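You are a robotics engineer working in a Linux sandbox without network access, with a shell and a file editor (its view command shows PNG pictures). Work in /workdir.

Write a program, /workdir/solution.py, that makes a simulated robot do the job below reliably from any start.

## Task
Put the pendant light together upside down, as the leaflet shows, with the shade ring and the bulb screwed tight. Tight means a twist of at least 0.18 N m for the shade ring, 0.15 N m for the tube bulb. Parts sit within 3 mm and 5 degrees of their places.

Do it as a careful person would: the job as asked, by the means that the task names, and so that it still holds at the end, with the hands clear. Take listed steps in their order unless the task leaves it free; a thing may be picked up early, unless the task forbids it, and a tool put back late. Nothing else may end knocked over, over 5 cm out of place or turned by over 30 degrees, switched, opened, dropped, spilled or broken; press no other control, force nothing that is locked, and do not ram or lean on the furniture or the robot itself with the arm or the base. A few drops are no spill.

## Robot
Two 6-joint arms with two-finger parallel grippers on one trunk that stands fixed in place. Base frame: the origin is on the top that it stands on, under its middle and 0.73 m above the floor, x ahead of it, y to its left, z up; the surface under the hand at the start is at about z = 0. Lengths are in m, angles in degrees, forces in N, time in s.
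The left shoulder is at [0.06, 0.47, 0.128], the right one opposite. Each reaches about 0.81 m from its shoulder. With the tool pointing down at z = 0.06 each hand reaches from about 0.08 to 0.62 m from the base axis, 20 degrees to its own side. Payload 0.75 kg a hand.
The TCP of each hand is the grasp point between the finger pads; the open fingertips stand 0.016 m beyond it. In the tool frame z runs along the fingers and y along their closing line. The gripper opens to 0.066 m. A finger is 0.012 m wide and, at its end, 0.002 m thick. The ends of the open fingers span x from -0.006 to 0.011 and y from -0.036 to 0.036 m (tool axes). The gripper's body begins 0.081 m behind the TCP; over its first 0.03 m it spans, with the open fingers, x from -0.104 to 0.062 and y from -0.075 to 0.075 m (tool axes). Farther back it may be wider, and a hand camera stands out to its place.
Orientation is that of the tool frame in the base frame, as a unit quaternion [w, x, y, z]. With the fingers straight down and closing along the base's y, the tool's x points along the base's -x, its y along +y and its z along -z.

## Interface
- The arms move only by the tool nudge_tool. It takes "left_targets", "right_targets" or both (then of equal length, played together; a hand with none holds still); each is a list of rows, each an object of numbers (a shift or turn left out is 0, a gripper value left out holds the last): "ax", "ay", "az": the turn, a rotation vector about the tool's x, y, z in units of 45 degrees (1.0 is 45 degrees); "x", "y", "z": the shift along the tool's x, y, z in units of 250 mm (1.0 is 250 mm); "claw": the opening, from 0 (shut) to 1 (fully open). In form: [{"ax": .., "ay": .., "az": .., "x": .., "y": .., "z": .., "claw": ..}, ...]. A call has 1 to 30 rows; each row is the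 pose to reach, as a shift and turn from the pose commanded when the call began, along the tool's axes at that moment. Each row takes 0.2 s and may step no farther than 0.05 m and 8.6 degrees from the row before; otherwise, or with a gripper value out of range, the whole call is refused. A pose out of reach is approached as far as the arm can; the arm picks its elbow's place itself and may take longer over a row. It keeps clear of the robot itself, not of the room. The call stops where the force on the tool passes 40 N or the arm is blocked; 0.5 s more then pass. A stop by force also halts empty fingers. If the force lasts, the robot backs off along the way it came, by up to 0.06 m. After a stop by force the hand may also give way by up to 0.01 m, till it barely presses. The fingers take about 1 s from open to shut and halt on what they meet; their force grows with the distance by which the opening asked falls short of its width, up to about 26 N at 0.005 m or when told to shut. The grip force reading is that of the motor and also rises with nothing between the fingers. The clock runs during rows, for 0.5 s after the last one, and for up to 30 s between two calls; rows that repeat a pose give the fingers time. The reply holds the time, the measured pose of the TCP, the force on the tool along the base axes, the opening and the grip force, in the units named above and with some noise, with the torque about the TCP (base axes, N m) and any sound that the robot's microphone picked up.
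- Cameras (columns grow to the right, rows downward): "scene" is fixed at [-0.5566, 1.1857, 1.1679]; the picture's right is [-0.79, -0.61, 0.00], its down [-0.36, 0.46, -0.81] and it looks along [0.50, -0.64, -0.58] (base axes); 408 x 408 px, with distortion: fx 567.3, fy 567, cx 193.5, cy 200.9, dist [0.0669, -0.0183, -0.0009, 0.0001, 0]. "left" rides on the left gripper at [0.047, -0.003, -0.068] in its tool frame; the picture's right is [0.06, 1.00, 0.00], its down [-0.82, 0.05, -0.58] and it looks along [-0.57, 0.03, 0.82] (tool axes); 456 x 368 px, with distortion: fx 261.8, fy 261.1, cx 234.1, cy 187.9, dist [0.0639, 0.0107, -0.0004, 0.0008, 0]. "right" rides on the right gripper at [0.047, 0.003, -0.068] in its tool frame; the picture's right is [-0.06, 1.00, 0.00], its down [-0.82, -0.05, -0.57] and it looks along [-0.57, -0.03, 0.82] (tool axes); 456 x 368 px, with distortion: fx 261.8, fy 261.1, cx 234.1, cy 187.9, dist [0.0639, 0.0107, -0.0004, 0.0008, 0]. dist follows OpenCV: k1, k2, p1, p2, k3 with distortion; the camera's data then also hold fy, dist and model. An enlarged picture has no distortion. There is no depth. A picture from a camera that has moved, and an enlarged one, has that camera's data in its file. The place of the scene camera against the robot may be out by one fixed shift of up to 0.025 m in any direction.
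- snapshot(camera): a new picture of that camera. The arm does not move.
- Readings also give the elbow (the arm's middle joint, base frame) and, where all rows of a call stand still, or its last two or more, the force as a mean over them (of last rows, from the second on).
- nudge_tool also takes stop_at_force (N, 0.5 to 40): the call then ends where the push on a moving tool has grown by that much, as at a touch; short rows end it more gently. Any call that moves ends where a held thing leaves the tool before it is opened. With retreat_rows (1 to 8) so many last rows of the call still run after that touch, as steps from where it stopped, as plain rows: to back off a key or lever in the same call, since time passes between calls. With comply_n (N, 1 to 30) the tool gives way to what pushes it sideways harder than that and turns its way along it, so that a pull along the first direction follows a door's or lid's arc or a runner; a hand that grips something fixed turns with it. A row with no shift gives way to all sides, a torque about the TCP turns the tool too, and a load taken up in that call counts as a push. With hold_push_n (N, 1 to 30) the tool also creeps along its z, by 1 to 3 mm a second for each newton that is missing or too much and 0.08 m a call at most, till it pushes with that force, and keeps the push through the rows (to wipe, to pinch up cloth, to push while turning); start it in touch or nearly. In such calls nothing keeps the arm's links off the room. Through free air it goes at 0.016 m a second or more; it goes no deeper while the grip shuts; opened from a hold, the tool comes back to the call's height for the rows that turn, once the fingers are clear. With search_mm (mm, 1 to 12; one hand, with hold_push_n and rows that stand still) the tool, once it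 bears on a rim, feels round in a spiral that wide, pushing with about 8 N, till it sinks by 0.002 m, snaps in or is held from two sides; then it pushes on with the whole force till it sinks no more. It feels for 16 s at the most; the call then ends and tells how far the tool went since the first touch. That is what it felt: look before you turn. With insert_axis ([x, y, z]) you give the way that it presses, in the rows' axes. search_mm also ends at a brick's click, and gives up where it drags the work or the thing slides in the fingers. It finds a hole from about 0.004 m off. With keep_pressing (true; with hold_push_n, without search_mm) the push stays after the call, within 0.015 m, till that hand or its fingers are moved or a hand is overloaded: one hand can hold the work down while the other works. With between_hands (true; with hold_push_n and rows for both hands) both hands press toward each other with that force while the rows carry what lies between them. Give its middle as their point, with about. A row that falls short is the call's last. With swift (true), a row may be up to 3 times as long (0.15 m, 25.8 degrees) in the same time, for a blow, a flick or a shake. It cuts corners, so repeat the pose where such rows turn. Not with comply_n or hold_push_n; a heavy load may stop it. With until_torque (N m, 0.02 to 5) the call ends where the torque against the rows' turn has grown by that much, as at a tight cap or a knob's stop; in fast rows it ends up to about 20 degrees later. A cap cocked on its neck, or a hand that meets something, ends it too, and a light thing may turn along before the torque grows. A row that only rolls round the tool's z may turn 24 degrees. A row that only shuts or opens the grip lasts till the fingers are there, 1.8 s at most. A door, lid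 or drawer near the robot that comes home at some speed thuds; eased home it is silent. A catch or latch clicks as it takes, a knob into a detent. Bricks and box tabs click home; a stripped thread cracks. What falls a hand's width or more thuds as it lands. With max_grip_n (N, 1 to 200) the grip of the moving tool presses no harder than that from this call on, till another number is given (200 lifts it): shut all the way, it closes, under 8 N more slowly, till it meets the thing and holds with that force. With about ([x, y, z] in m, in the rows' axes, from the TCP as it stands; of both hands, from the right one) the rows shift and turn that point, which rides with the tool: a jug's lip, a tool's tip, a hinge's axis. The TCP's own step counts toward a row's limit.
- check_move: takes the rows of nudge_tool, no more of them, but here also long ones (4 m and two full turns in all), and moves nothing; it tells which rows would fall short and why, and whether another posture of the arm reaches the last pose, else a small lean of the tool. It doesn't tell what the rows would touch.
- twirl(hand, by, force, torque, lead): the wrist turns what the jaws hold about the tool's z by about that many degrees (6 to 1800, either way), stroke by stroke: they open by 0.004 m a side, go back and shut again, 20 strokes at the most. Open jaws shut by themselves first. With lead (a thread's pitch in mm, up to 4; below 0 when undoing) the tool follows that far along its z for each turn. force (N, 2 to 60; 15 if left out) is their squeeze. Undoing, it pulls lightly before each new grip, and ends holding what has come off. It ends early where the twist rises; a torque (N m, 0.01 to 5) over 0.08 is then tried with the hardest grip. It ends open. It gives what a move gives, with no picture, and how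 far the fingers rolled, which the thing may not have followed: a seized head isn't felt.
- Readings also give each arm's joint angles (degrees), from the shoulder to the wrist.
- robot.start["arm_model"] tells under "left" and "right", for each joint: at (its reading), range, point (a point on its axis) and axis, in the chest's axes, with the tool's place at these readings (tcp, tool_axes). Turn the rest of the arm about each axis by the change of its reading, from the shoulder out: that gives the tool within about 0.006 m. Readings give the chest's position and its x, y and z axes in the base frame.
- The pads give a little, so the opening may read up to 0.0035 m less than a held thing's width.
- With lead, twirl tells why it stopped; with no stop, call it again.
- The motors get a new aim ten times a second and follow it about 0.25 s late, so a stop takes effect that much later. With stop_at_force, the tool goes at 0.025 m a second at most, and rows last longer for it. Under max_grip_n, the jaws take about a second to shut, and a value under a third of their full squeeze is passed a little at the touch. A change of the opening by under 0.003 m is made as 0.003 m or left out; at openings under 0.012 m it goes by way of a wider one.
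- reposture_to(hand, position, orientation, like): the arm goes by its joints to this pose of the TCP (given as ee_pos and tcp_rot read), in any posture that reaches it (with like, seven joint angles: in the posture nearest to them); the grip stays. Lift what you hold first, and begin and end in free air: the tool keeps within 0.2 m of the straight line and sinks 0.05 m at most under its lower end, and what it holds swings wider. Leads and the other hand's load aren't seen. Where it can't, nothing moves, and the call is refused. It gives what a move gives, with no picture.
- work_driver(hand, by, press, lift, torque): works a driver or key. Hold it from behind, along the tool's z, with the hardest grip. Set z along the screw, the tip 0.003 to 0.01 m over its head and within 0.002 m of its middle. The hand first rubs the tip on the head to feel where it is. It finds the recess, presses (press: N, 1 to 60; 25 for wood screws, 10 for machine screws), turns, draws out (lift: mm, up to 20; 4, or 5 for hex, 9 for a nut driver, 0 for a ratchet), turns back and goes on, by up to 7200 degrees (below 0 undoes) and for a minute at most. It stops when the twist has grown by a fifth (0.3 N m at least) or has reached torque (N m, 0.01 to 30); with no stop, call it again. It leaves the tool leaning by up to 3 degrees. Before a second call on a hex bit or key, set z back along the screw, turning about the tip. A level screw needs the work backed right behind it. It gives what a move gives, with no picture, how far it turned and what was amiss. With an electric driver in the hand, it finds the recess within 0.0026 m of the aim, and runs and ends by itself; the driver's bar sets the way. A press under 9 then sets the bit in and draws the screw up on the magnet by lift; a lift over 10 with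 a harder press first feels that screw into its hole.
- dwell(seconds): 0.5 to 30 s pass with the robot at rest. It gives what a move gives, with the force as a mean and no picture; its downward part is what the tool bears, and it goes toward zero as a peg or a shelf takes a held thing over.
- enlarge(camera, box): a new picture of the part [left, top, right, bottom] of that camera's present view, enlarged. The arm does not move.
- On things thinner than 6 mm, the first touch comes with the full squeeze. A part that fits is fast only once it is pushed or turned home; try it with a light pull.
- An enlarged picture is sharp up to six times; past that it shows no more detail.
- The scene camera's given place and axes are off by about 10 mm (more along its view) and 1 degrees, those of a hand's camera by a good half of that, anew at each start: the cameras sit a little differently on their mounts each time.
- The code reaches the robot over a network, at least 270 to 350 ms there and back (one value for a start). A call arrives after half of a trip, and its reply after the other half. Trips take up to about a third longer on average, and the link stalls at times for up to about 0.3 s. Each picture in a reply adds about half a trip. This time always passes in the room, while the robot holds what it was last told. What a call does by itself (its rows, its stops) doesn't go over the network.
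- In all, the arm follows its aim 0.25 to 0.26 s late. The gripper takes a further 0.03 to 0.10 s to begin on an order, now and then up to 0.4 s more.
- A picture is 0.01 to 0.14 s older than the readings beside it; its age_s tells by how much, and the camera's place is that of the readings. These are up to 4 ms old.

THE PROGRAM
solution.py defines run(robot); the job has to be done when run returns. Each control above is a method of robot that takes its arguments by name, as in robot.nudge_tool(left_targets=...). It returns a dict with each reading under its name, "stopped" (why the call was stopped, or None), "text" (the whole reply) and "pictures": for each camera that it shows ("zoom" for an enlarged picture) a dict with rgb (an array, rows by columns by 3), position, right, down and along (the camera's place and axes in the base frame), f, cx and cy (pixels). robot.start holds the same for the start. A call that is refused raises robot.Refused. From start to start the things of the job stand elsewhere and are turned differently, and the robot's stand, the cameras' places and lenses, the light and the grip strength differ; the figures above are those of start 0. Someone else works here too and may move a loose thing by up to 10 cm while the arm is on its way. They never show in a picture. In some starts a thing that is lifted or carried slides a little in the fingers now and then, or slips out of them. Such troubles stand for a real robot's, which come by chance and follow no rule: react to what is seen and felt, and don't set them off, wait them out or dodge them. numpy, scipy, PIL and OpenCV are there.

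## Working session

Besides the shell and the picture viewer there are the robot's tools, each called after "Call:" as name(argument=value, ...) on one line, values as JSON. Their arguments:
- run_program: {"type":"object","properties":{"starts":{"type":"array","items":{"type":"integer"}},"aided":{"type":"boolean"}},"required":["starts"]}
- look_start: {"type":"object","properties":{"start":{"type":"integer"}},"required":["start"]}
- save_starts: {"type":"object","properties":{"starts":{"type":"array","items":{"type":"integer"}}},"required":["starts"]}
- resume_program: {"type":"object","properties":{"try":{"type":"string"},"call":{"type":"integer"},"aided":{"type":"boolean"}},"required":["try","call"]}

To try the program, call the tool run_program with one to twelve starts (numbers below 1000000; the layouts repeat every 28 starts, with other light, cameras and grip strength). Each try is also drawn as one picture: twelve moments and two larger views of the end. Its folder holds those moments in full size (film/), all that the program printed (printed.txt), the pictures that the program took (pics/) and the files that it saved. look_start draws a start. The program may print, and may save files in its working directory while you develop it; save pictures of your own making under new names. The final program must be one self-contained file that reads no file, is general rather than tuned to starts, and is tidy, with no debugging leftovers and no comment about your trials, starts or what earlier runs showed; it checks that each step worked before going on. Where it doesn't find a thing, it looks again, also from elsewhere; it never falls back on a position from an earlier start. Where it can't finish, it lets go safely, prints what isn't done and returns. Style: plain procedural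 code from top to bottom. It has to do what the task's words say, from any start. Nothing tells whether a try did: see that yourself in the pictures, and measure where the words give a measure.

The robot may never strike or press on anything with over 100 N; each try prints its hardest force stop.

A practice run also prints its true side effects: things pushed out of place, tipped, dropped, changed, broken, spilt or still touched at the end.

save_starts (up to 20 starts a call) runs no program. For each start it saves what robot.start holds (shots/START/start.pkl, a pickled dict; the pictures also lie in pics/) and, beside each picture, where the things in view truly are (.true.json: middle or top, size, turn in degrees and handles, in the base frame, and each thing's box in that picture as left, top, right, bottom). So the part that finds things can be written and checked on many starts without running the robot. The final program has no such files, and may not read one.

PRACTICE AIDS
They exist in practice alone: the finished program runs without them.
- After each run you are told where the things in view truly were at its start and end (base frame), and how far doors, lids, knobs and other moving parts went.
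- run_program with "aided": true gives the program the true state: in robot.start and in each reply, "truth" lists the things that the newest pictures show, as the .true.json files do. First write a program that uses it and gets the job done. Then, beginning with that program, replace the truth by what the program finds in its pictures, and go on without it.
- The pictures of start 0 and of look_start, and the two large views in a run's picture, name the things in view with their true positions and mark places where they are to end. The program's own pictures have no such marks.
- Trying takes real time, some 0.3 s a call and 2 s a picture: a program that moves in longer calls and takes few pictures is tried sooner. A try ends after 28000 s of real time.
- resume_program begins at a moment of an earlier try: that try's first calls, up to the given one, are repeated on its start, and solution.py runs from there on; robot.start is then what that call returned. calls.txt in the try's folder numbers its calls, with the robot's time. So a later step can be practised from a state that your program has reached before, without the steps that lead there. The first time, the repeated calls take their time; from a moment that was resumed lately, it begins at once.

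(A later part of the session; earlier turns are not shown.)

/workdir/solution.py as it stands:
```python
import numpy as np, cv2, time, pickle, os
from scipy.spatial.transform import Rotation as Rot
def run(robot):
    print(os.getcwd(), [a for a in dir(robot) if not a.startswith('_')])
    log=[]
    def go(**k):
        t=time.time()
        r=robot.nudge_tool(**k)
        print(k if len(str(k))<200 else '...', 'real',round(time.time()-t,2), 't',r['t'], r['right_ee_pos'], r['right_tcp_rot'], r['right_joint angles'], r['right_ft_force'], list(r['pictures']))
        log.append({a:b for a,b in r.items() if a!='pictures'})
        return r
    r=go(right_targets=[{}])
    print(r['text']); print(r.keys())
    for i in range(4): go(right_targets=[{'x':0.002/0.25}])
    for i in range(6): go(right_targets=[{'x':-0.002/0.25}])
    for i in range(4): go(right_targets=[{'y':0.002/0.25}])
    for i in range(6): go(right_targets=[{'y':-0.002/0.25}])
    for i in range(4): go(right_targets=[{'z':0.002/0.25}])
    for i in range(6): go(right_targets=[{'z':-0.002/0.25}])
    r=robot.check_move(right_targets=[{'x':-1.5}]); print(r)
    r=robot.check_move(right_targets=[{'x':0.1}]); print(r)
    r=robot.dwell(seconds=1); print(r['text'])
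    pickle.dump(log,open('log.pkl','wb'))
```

```bash
cd /workdir; mkdir -p dev; cat > dev/camerr.py <<'E'
import json,pickle,numpy as np
from scipy.optimize import least_squares
from scipy.spatial.transform import Rotation as Rot
def proj(c,P,R,p):
    q=(P-p)@R
    x,y=q[:,0]/q[:,2],q[:,1]/q[:,2]
    if 'dist' in c:
        k1,k2,p1,p2,k3=c['dist']; r2=x*x+y*y; s=1+k1*r2+k2*r2*r2
        x,y=x*s+2*p1*x*y+p2*(r2+2*x*x),y*s+p1*(r2+2*y*y)+2*p2*x*y
    return np.c_[c['f']*x+c['cx'],c.get('fy',c['f'])*y+c['cy']]
a=np.linspace(0,2*np.pi,90)
def cyl(t):
    r=t['size'][0]/2;c=t['centre']
    return np.vstack([np.c_[c[0]+r*np.cos(a),c[1]+r*np.sin(a),np.full(90,z)] for z in t['foot_top_z']])
for s in range(28):
    st=pickle.load(open(f'shots/{s}/start.pkl','rb'))
    for cam in('right','left'):
        c=st['pictures'][cam]; R=np.c_[c['right'],c['down'],c['along']]
        T=[t for t in json.load(open(f'shots/{s}/pics/000_{cam}.true.json'))['things'] if t['name'] in('brass collar','fibre washer','shade ring') and 'box' in t and t['tilt']==0 and t['box'][1]>2 and t['box'][0]>2 and t['box'][2]<452]
        if not T: continue
        out=[]
        for t in T:
            u=proj(c,cyl(t),R,c['position']); b=np.r_[u.min(0),u.max(0)]
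            out.append((t['name'][:5],np.round(np.array(t['box'])-b).astype(int).tolist()))
        print(s,cam,out)
E
python3 dev/camerr.py
```

```text
0 right [('fibre', [3, 1, 4, 3]), ('shade', [8, 9, 9, 9])]
0 left [('fibre', [-3, -12, 2, -8])]
1 right [('fibre', [-13, 4, -15, 3])]
1 left [('brass', [-20, -15, -19, -11])]
2 right [('fibre', [15, -9, 17, -7]), ('shade', [12, -11, 13, -8])]
2 left [('fibre', [10, 5, 0, -20])]
4 right [('fibre', [3, -12, 7, -7])]
5 right [('fibre', [-2, 9, -4, 2]), ('shade', [2, 10, 1, 8])]
5 left [('fibre', [18, 6, 13, 0])]
7 left [('fibre', [-9, -6, -6, -4])]
8 right [('fibre', [-5, -1, -5, -2])]
9 left [('fibre', [0, -1, -16, -33])]
10 left [('fibre', [-6, -20, -1, -16])]
11 right [('fibre', [-2, -15, 0, -12]), ('shade', [1, -5, 3, -4])]
11 left [('fibre', [9, -5, 9, -3])]
12 right [('fibre', [-8, 8, -8, 8]), ('shade', [-9, 5, -7, 7])]
12 left [('fibre', [-1, 9, -1, 9])]
13 right [('fibre', [-10, 4, -11, 3]), ('shade', [-11, 6, -11, 5])]
13 left [('fibre', [4, -6, 2, -7])]
14 right [('fibre', [-15, 1, -16, 1])]
14 left [('fibre', [2, -26, 8, -18])]
15 right [('fibre', [-2, -11, -3, -11])]
16 right [('fibre', [-8, -20, -8, -16])]
16 left [('fibre', [-1, 2, -7, -18])]
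18 right [('brass', [10, -12, 10, -9])]
18 left [('fibre', [3, -11, 4, -21])]
19 right [('brass', [-3, 10, -4, 9])]
20 right [('brass', [6, -6, 9, -3])]
20 left [('brass', [-11, -5, -9, -3])]
21 right [('fibre', [0, -6, 2, -2])]
22 right [('brass', [4, 5, 3, 4]), ('fibre', [2, 15, 2, 13])]
23 right [('brass', [-8, -7, -7, -5])]
24 right [('fibre', [8, 3, 8, 2])]
25 right [('brass', [-4, -17, -2, -15]), ('fibre', [3, -19, 6, -14])]
25 left [('fibre', [8, 2, 6, 2])]
26 right [('fibre', [-16, 9, -17, 7]), ('shade', [-17, 6, -15, 6])]
27 right [('fibre', [-9, 17, -11, 15])]
27 left [('fibre', [14, 6, 11, 4])]
```

View /workdir/pics/scenes1.png

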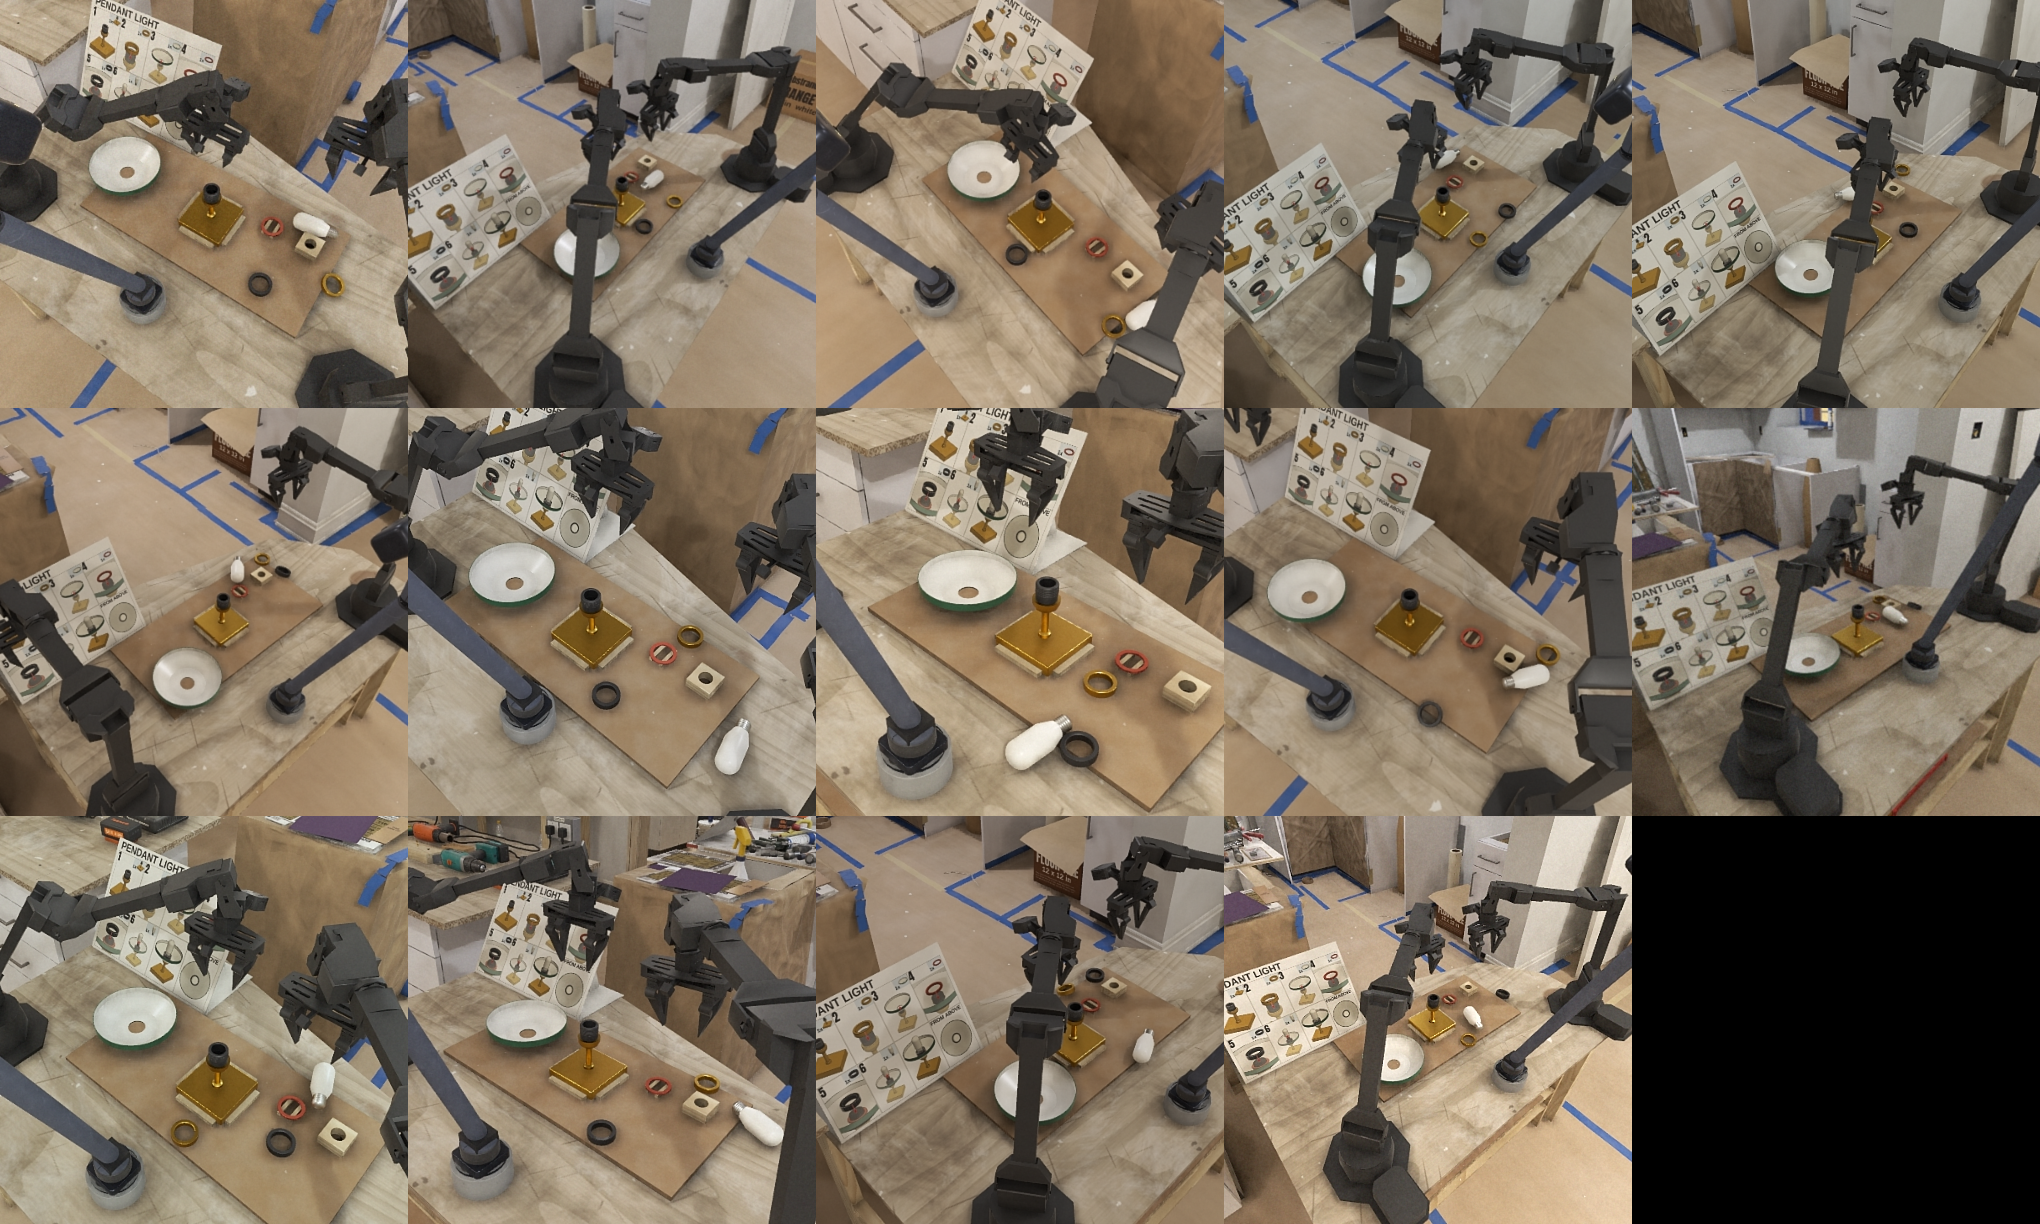

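```bash
cd /workdir; cat > dev/base.py <<'E'
import numpy as np, cv2, time, pickle, os
from scipy.spatial.transform import Rotation as Rot
S={}
LOG=[]
def call(name,**k):
    r=getattr(S['robot'],name)(**k)
    if 'left_ee_pos' in r: S['now']=r
    LOG.append((name,k,{a:b for a,b in r.items()},{h:S['cmd'][h].copy() for h in S['cmd']}))
    return r
def frame(R,p):
    T=np.eye(4);T[:3,:3]=R;T[:3,3]=p;return T
def pose(h):
    w,x,y,z=S['now'][h+'_tcp_rot']
    return frame(Rot.from_quat([x,y,z,w]).as_matrix(),S['now'][h+'_ee_pos'])
def down(yaw=0,pitch=0,roll=0):
    return Rot.from_euler('z',yaw,degrees=True).as_matrix()@np.diag([-1.,1,-1])@Rot.from_euler('yx',[pitch,roll],degrees=True).as_matrix()
def row(C,T,claw=None):
    D=np.linalg.inv(C)@T
    v=Rot.from_matrix(D[:3,:3]).as_rotvec(degrees=True)/45;p=D[:3,3]/.25
    r=dict(x=p[0],y=p[1],z=p[2],ax=v[0],ay=v[1],az=v[2])
    if claw is not None:r['claw']=claw
    return {k:float(x) for k,x in r.items()}
def between(A,B,step=.03,turn=7):
    v=Rot.from_matrix(A[:3,:3].T@B[:3,:3]).as_rotvec()
    n=int(max(1,np.ceil(np.linalg.norm(B[:3,3]-A[:3,3])/step),np.ceil(np.degrees(np.linalg.norm(v))/turn)))
    return [frame(A[:3,:3]@Rot.from_rotvec(v*k/n).as_matrix(),A[:3,3]+(B[:3,3]-A[:3,3])*k/n) for k in range(1,n+1)]
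def play(h,path,claw=None,**k):
    r=None
    for i in range(0,len(path),22):
        C=S['cmd'][h];part=path[i:i+22]
        S['cmd'][h]=part[-1]
        r=call('nudge_tool',**{h+'_targets':[row(C,T,claw) for T in part]},**k)
        if r['stopped']:
            print('stopped',r['stopped']);S['cmd'][h]=pose(h);break
    return r
def move(h,*Ts,claw=None,step=.03,hold=1,**k):
    path=[];A=S['cmd'][h]
    for T in Ts: path+=between(A,T,step);A=T
    return play(h,path+[A]*hold,claw,**k)
def init(robot):
    S['robot']=robot;S['now']=robot.start;S['cmd']={}
    S['cmd']={h:pose(h) for h in('left','right')}
    LOG.append(('start',{},dict(robot.start),{h:S['cmd'][h].copy() for h in S['cmd']}))
def truth(name):
    for e in LOG[::-1]:
        for t in e[2].get('truth',[]):
            if t['name']==name:return t
def snap(c):return call('snapshot',camera=c)['pictures'][c]
def zoom(c,box):return call('enlarge',camera=c,box=[float(b) for b in box])['pictures']['zoom']
def save():pickle.dump(LOG,open('log.pkl','wb'))
E
cat > dev/exp1.py <<'E'
def run(robot):
    init(robot)
    b=np.array(truth('pendant body')['centre'])
    try:
        move('left',frame(down(0),[0.3,0.35,0.26]))
        for h,sg in(('right',-1),('left',1)):
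            o='left' if h=='right' else 'right'
            if h=='left': move('right',frame(down(0),[0.3,-0.35,0.26]))
            base=-sg*60
            for (dx,dy,z,yaw,pitch) in [(-.06,.08,.27,base/2,0),(-.03,.06,.22,base,0),(0,0,.2,base,0),(0,0,.2,base+50,0),(0,0,.2,base+100,0),(0,0,.2,base-50,0),(0,0,.2,base-100,0),(0,0,.18,base,0),(0,0,.2,base,-20),(0,0,.2,base,-40),(-.04,.15,.14,base,0),(-.08,.15,.08,base,-15),(.1,.2,.2,-sg*100,0),(.1,.15,.1,-sg*120,-10),(-.1,.2,.2,base,-15),(-.1,.1,.25,0,0)]:
                r=move(h,frame(down(yaw,pitch),[b[0]+dx,b[1]+sg*dy,z]),hold=3)
                snap(h)
            for cl in(.8,.5,.2,0,1):
                move(h,S['cmd'][h],claw=cl,hold=3);snap(h)
    finally: save()
E
cat dev/base.py dev/exp1.py > solution.py; python3 -c "
import sys;sys.path.insert(0,'dev')
from base import *
print(down(0,-20)[:,2])"
```

```text
[ 0.34202014  0.         -0.93969262]
```

Call:
run_program(starts=[0,2], aided=true)

```text
start 0: the program ran to its end; ended at 143 s after 88 calls; force stops 0; side effects: none; picture: runs/005_start0/film.png
truly, at the start (base frame, m): brass collar middle [0.272, -0.264, 0.018], turned 95.0 degrees; enamel shade middle [0.287, 0.24, 0.034], turned 14.0 degrees; fibre washer middle [0.325, -0.15, 0.022], turned -90.0 degrees; shade ring middle [0.414, -0.275, 0.019], turned 67.0 degrees; tube bulb middle [0.408, -0.18, 0.034], turned 105.0 degrees; pendant body middle [0.265, -0.01, 0.077], turned -90.0 degrees; light kit board middle [0.265, -0.01, 0.017], turned -90.0 degrees; leaflet middle [0.518, 0.37, 0.133], turned -90.0 degrees
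truly, at the end (base frame, m): brass collar middle [0.272, -0.264, 0.018], turned 95.0 degrees; enamel shade middle [0.287, 0.24, 0.034], turned 14.0 degrees; fibre washer middle [0.325, -0.15, 0.022], turned -90.0 degrees; shade ring middle [0.414, -0.275, 0.019], turned 67.0 degrees; tube bulb middle [0.408, -0.18, 0.034], turned 105.0 degrees; pendant body middle [0.265, -0.01, 0.077], turned -90.0 degrees; light kit board middle [0.265, -0.01, 0.017], turned -90.0 degrees

start 2: the program ran to its end; ended at 141 s after 88 calls; force stops 0; side effects: none; picture: runs/005_start2/film.png
truly, at the start (base frame, m): brass collar middle [0.189, -0.159, 0.018], turned -102.0 degrees; enamel shade middle [0.292, 0.27, 0.034], turned -109.0 degrees; fibre washer middle [0.375, -0.15, 0.022], turned -90.0 degrees; shade ring middle [0.297, -0.285, 0.019], turned -103.0 degrees; tube bulb middle [0.178, -0.066, 0.034], turned 136.0 degrees; pendant body middle [0.315, -0.01, 0.077], turned -90.0 degrees; light kit board middle [0.315, -0.01, 0.017], turned -90.0 degrees
truly, at the end (base frame, m): brass collar middle [0.189, -0.159, 0.018], turned -102.0 degrees; enamel shade middle [0.292, 0.27, 0.034], turned -109.0 degrees; fibre washer middle [0.375, -0.15, 0.022], turned -90.0 degrees; shade ring middle [0.297, -0.285, 0.019], turned -103.0 degrees; tube bulb middle [0.178, -0.066, 0.034], turned 136.0 degrees; pendant body middle [0.315, -0.01, 0.077], turned -90.0 degrees; light kit board middle [0.315, -0.01, 0.017], turned -90.0 degrees
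```

```bash
cd /workdir; cat > dev/mont.py <<'E'
import sys,glob,cv2,numpy as np
def mont(ims,out,cols=4,scale=1.0,labels=None):
    H=max(i.shape[0] for i in ims);W=max(i.shape[1] for i in ims)
    H=int(H*scale);W=int(W*scale)
    o=[]
    for k,i in enumerate(ims):
        s=min(H/i.shape[0],W/i.shape[1])
        j=cv2.resize(i,None,fx=s,fy=s,interpolation=cv2.INTER_AREA if s<1 else cv2.INTER_CUBIC)
        c=np.zeros((H,W,3),np.uint8);c[:j.shape[0],:j.shape[1]]=j[:H,:W]
        cv2.putText(c,str(labels[k] if labels else k),(3,14),0,.45,(0,255,255),1);o.append(c)
    while len(o)%cols:o.append(np.zeros((H,W,3),np.uint8))
    cv2.imwrite(out,np.vstack([np.hstack(o[r:r+cols]) for r in range(0,len(o),cols)]))
if __name__=='__main__':
    cols=int(sys.argv[1]);scale=float(sys.argv[2]);fs=sys.argv[3:]
    mont([cv2.imread(f) for f in fs],'/workdir/pics/m.png',cols,scale,[f.split('/')[-1][:-4] for f in fs])
E
python3 dev/mont.py 5 0.8 $(ls runs/005_start0/pics/*right.png | tail -n +2 | head -20)
```

```text
(no output)
```

View /workdir/pics/m.png

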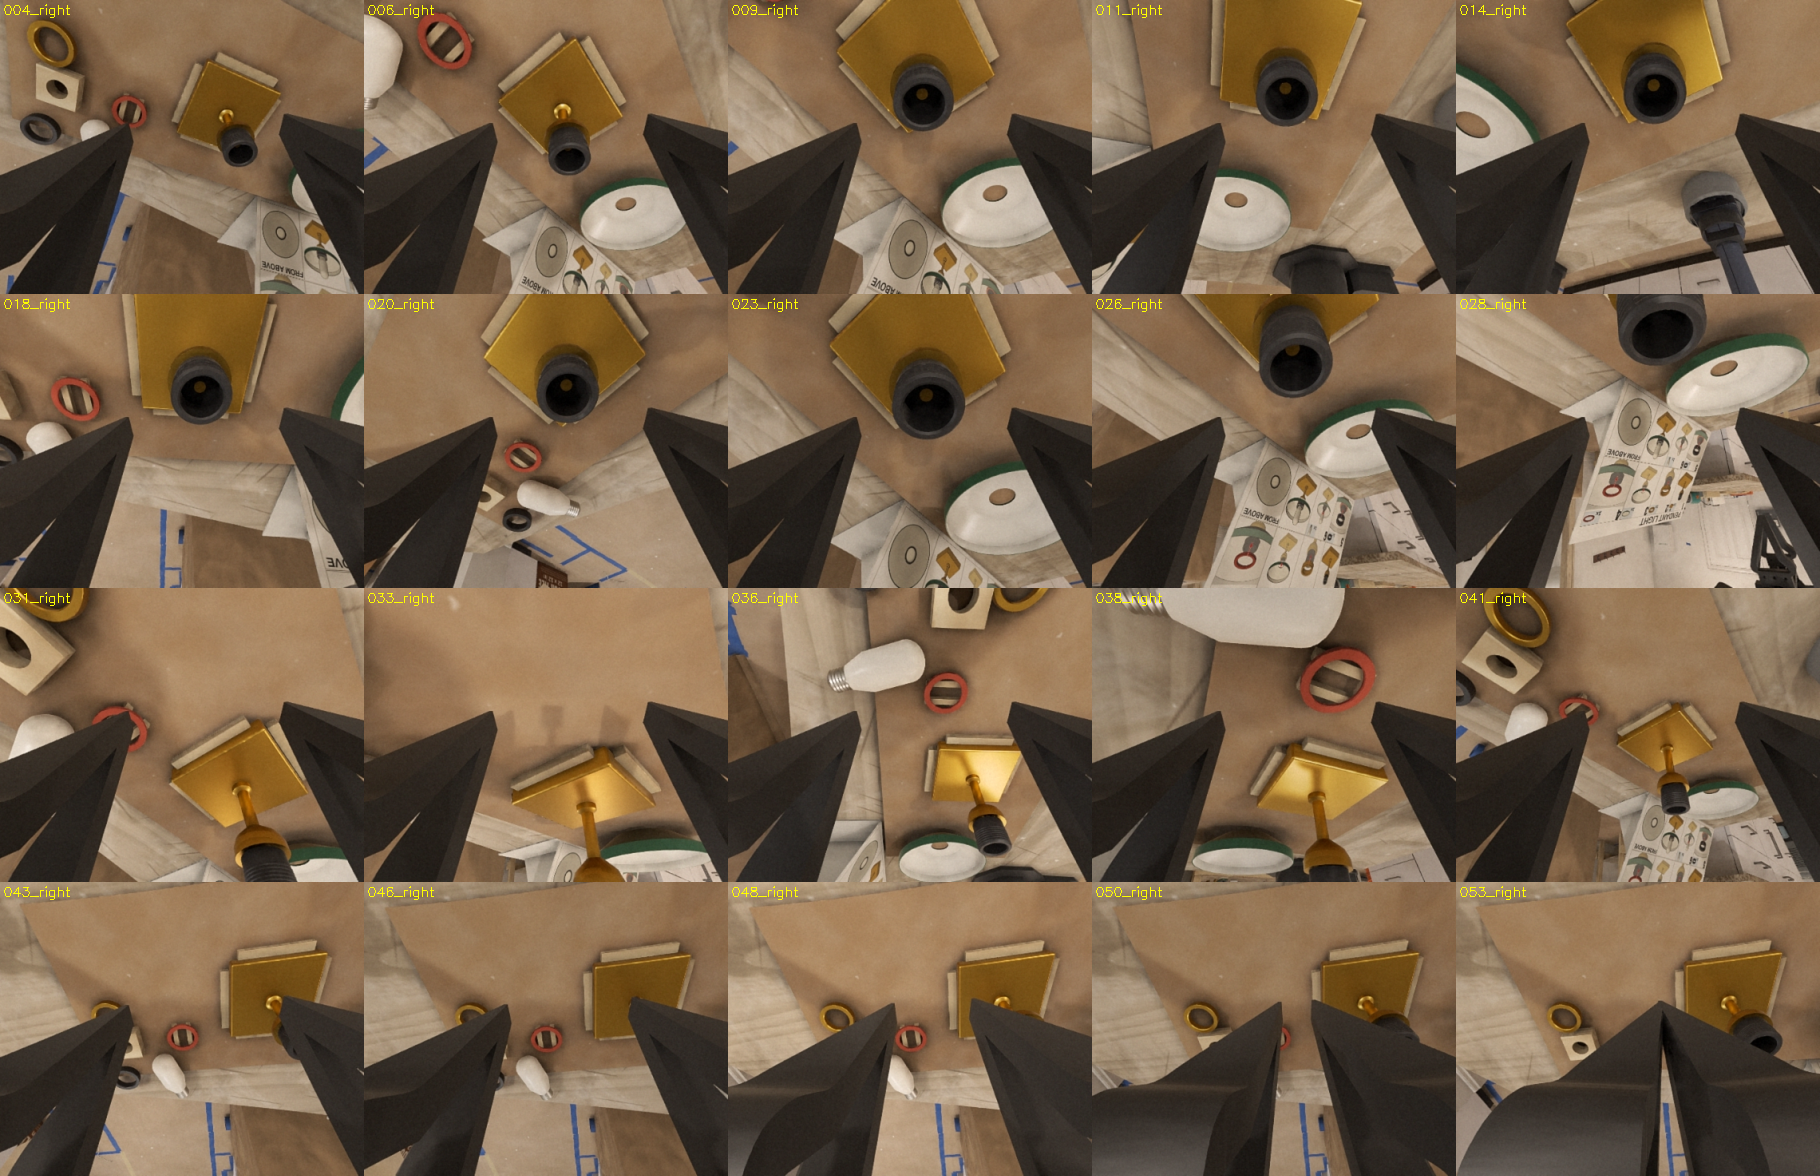

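```bash
cd /workdir; cat >> dev/base.py <<'E'
def project(c,P):
    q=(np.atleast_2d(P)-c['position'])@np.c_[c['right'],c['down'],c['along']]
    x,y=q[:,0]/q[:,2],q[:,1]/q[:,2]
    if 'dist' in c:
        k1,k2,p1,p2,k3=c['dist']; r2=x*x+y*y; s=1+k1*r2+k2*r2*r2
        x,y=x*s+2*p1*x*y+p2*(r2+2*x*x),y*s+p1*(r2+2*y*y)+2*p2*x*y
    return np.c_[c['f']*x+c['cx'],c.get('fy',c['f'])*y+c['cy']]
E
cat > dev/exp2.py <<'E'
def zoom_on(h,name,pad=8):
    p=snap(h)
    t=[t for t in LOG[-1][2]['truth'] if t['name']==name][0]
    if 'box' not in t: print('not seen',name);return
    l,tp,r,b=t['box'];w=max(r-l,(b-tp)*456/368)+2*pad;cx,cy=(l+r)/2,(tp+b)/2
    zoom(h,[max(0,cx-w/2),max(0,cy-w*368/456/2),min(456,cx+w/2),min(368,cy+w*368/456/2)])
def aim(h,P,yaw,elev,dist):
    # camera ray 15 deg off tool z looks at P with the given elevation
    R=down(yaw,-(90-elev-15))
    d=R@np.array([-np.sin(np.radians(15)),0,np.cos(np.radians(15))])
    return frame(R,np.array(P)-d*dist-R@[.047,0,-.068])
def run(robot):
    init(robot)
    b=np.array(truth('pendant body')['centre'])
    try:
        move('left',frame(down(0),[0.3,0.35,0.26]))
        h='right'
        move(h,frame(down(60),[0.2,-0.25,0.26]))
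        move(h,aim(h,[b[0],b[1],.12],65,20,.2),hold=3);zoom_on(h,'pendant body');zoom(h,[165,50,305,163])
        move(h,aim(h,[b[0],b[1],.13],65,50,.17),hold=3);snap(h);zoom(h,[165,50,305,163])
        for n in('brass collar','shade ring','fibre washer','tube bulb'):
            c=truth(n)['centre']
            move(h,frame(down(50),[c[0]-.02,c[1]-.03,.25]))
            for el in(85,50):
                move(h,aim(h,c,50,el,.2 if el>60 else .22),hold=3);zoom_on(h,n)
        move(h,aim(h,[b[0]+.05,b[1]-.24,.03],50,75,.2),hold=3);snap(h);zoom(h,[135,30,335,190])
        move(h,frame(down(60),[0.2,-0.3,0.26]))
        h='left';c=truth('enamel shade')['centre']
        move(h,frame(down(-40),[0.2,0.35,0.26]))
        move(h,aim(h,c,-40,80,.33),hold=3);zoom_on(h,'enamel shade')
        move(h,aim(h,c,-40,45,.3),hold=3);zoom_on(h,'enamel shade')
        move(h,frame(down(-40),[0.2,0.35,0.26]))
        move(h,frame(down(-90),[c[0],c[1]+.095,0.09]),hold=3);snap(h)
    finally: save()
E
cat dev/base.py dev/exp2.py > solution.py
```

```text
(no output)
```

Call:
run_program(starts=[2], aided=true)

```text
start 2: the program ran to its end; ended at 66 s after 40 calls; force stops 0; side effects: none; picture: runs/006_start2/film.png
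truly, at the start (base frame, m): brass collar middle [0.189, -0.159, 0.018], turned -102.0 degrees; enamel shade middle [0.292, 0.27, 0.034], turned -109.0 degrees; fibre washer middle [0.375, -0.15, 0.022], turned -90.0 degrees; shade ring middle [0.297, -0.285, 0.019], turned -103.0 degrees; tube bulb middle [0.178, -0.066, 0.034], turned 136.0 degrees; pendant body middle [0.315, -0.01, 0.077], turned -90.0 degrees; light kit board middle [0.315, -0.01, 0.017], turned -90.0 degrees
truly, at the end (base frame, m): brass collar middle [0.189, -0.159, 0.018], turned -102.0 degrees; enamel shade middle [0.292, 0.27, 0.034], turned -109.0 degrees; fibre washer middle [0.375, -0.15, 0.022], turned -90.0 degrees; shade ring middle [0.297, -0.285, 0.019], turned -103.0 degrees; tube bulb middle [0.178, -0.066, 0.034], turned 136.0 degrees; leaflet middle [0.568, 0.37, 0.133], turned -90.0 degrees; pendant body middle [0.315, -0.01, 0.077], turned -90.0 degrees; light kit board middle [0.315, -0.01, 0.017], turned -90.0 degrees
not seen pendant body
not seen brass collar
not seen brass collar
not seen shade ring
not seen shade ring
not seen fibre washer
not seen fibre washer
not seen tube bulb
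not seen tube bulb
not seen enamel shade
not seen enamel shade
```

```bash
cd /workdir; python3 dev/mont.py 4 1.05 $(ls runs/006_start2/pics/*zoom.png) $(ls runs/006_start2/pics/*left.png | tail -1)
```

```text
(no output)
```

View /workdir/pics/m.png

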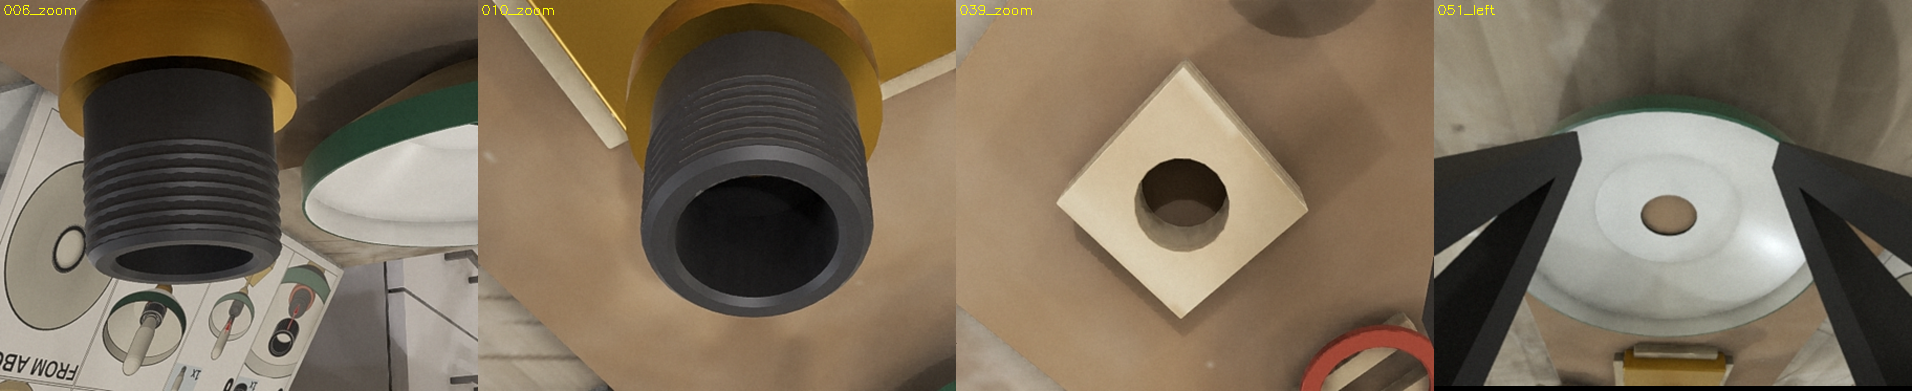

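```bash
cd /workdir; python3 - <<'E'
s=open('dev/exp2.py').read()
a=s.index('def zoom_on');b=s.index('def aim')
s=s[:a]+'''def zoom_on(h,name,pad=22):
    p=snap(h);t=truth(name)
    cx,cy=project(p,t['centre'])[0];w=min(456,max(t['size'])*262/np.linalg.norm(p['position']-t['centre'])*1.35+2*pad);hh=w*368/456
    l=np.clip(cx-w/2,0,456-w);tp=np.clip(cy-hh/2,0,368-hh)
    zoom(h,[l,tp,l+w,tp+hh])
'''+s[b:]
open('dev/exp2.py','w').write(s)
E
cat dev/base.py dev/exp2.py > solution.py
```

```text
(no output)
```

Call:
run_program(starts=[2], aided=true)

```text
start 2: the program ran to its end; ended at 71 s after 51 calls; force stops 0; side effects: none; picture: runs/007_start2/film.png
truly, at the start (base frame, m): brass collar middle [0.189, -0.159, 0.018], turned -102.0 degrees; enamel shade middle [0.292, 0.27, 0.034], turned -109.0 degrees; fibre washer middle [0.375, -0.15, 0.022], turned -90.0 degrees; shade ring middle [0.297, -0.285, 0.019], turned -103.0 degrees; tube bulb middle [0.178, -0.066, 0.034], turned 136.0 degrees; pendant body middle [0.315, -0.01, 0.077], turned -90.0 degrees; light kit board middle [0.315, -0.01, 0.017], turned -90.0 degrees
truly, at the end (base frame, m): brass collar middle [0.189, -0.159, 0.018], turned -102.0 degrees; enamel shade middle [0.292, 0.27, 0.034], turned -109.0 degrees; fibre washer middle [0.375, -0.15, 0.022], turned -90.0 degrees; shade ring middle [0.297, -0.285, 0.019], turned -103.0 degrees; tube bulb middle [0.178, -0.066, 0.034], turned 136.0 degrees; leaflet middle [0.568, 0.37, 0.133], turned -90.0 degrees; pendant body middle [0.315, -0.01, 0.077], turned -90.0 degrees; light kit board middle [0.315, -0.01, 0.017], turned -90.0 degrees
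```

```bash
cd /workdir; python3 dev/mont.py 4 1.05 $(ls runs/007_start2/pics/*zoom.png)
```

```text
(no output)
```

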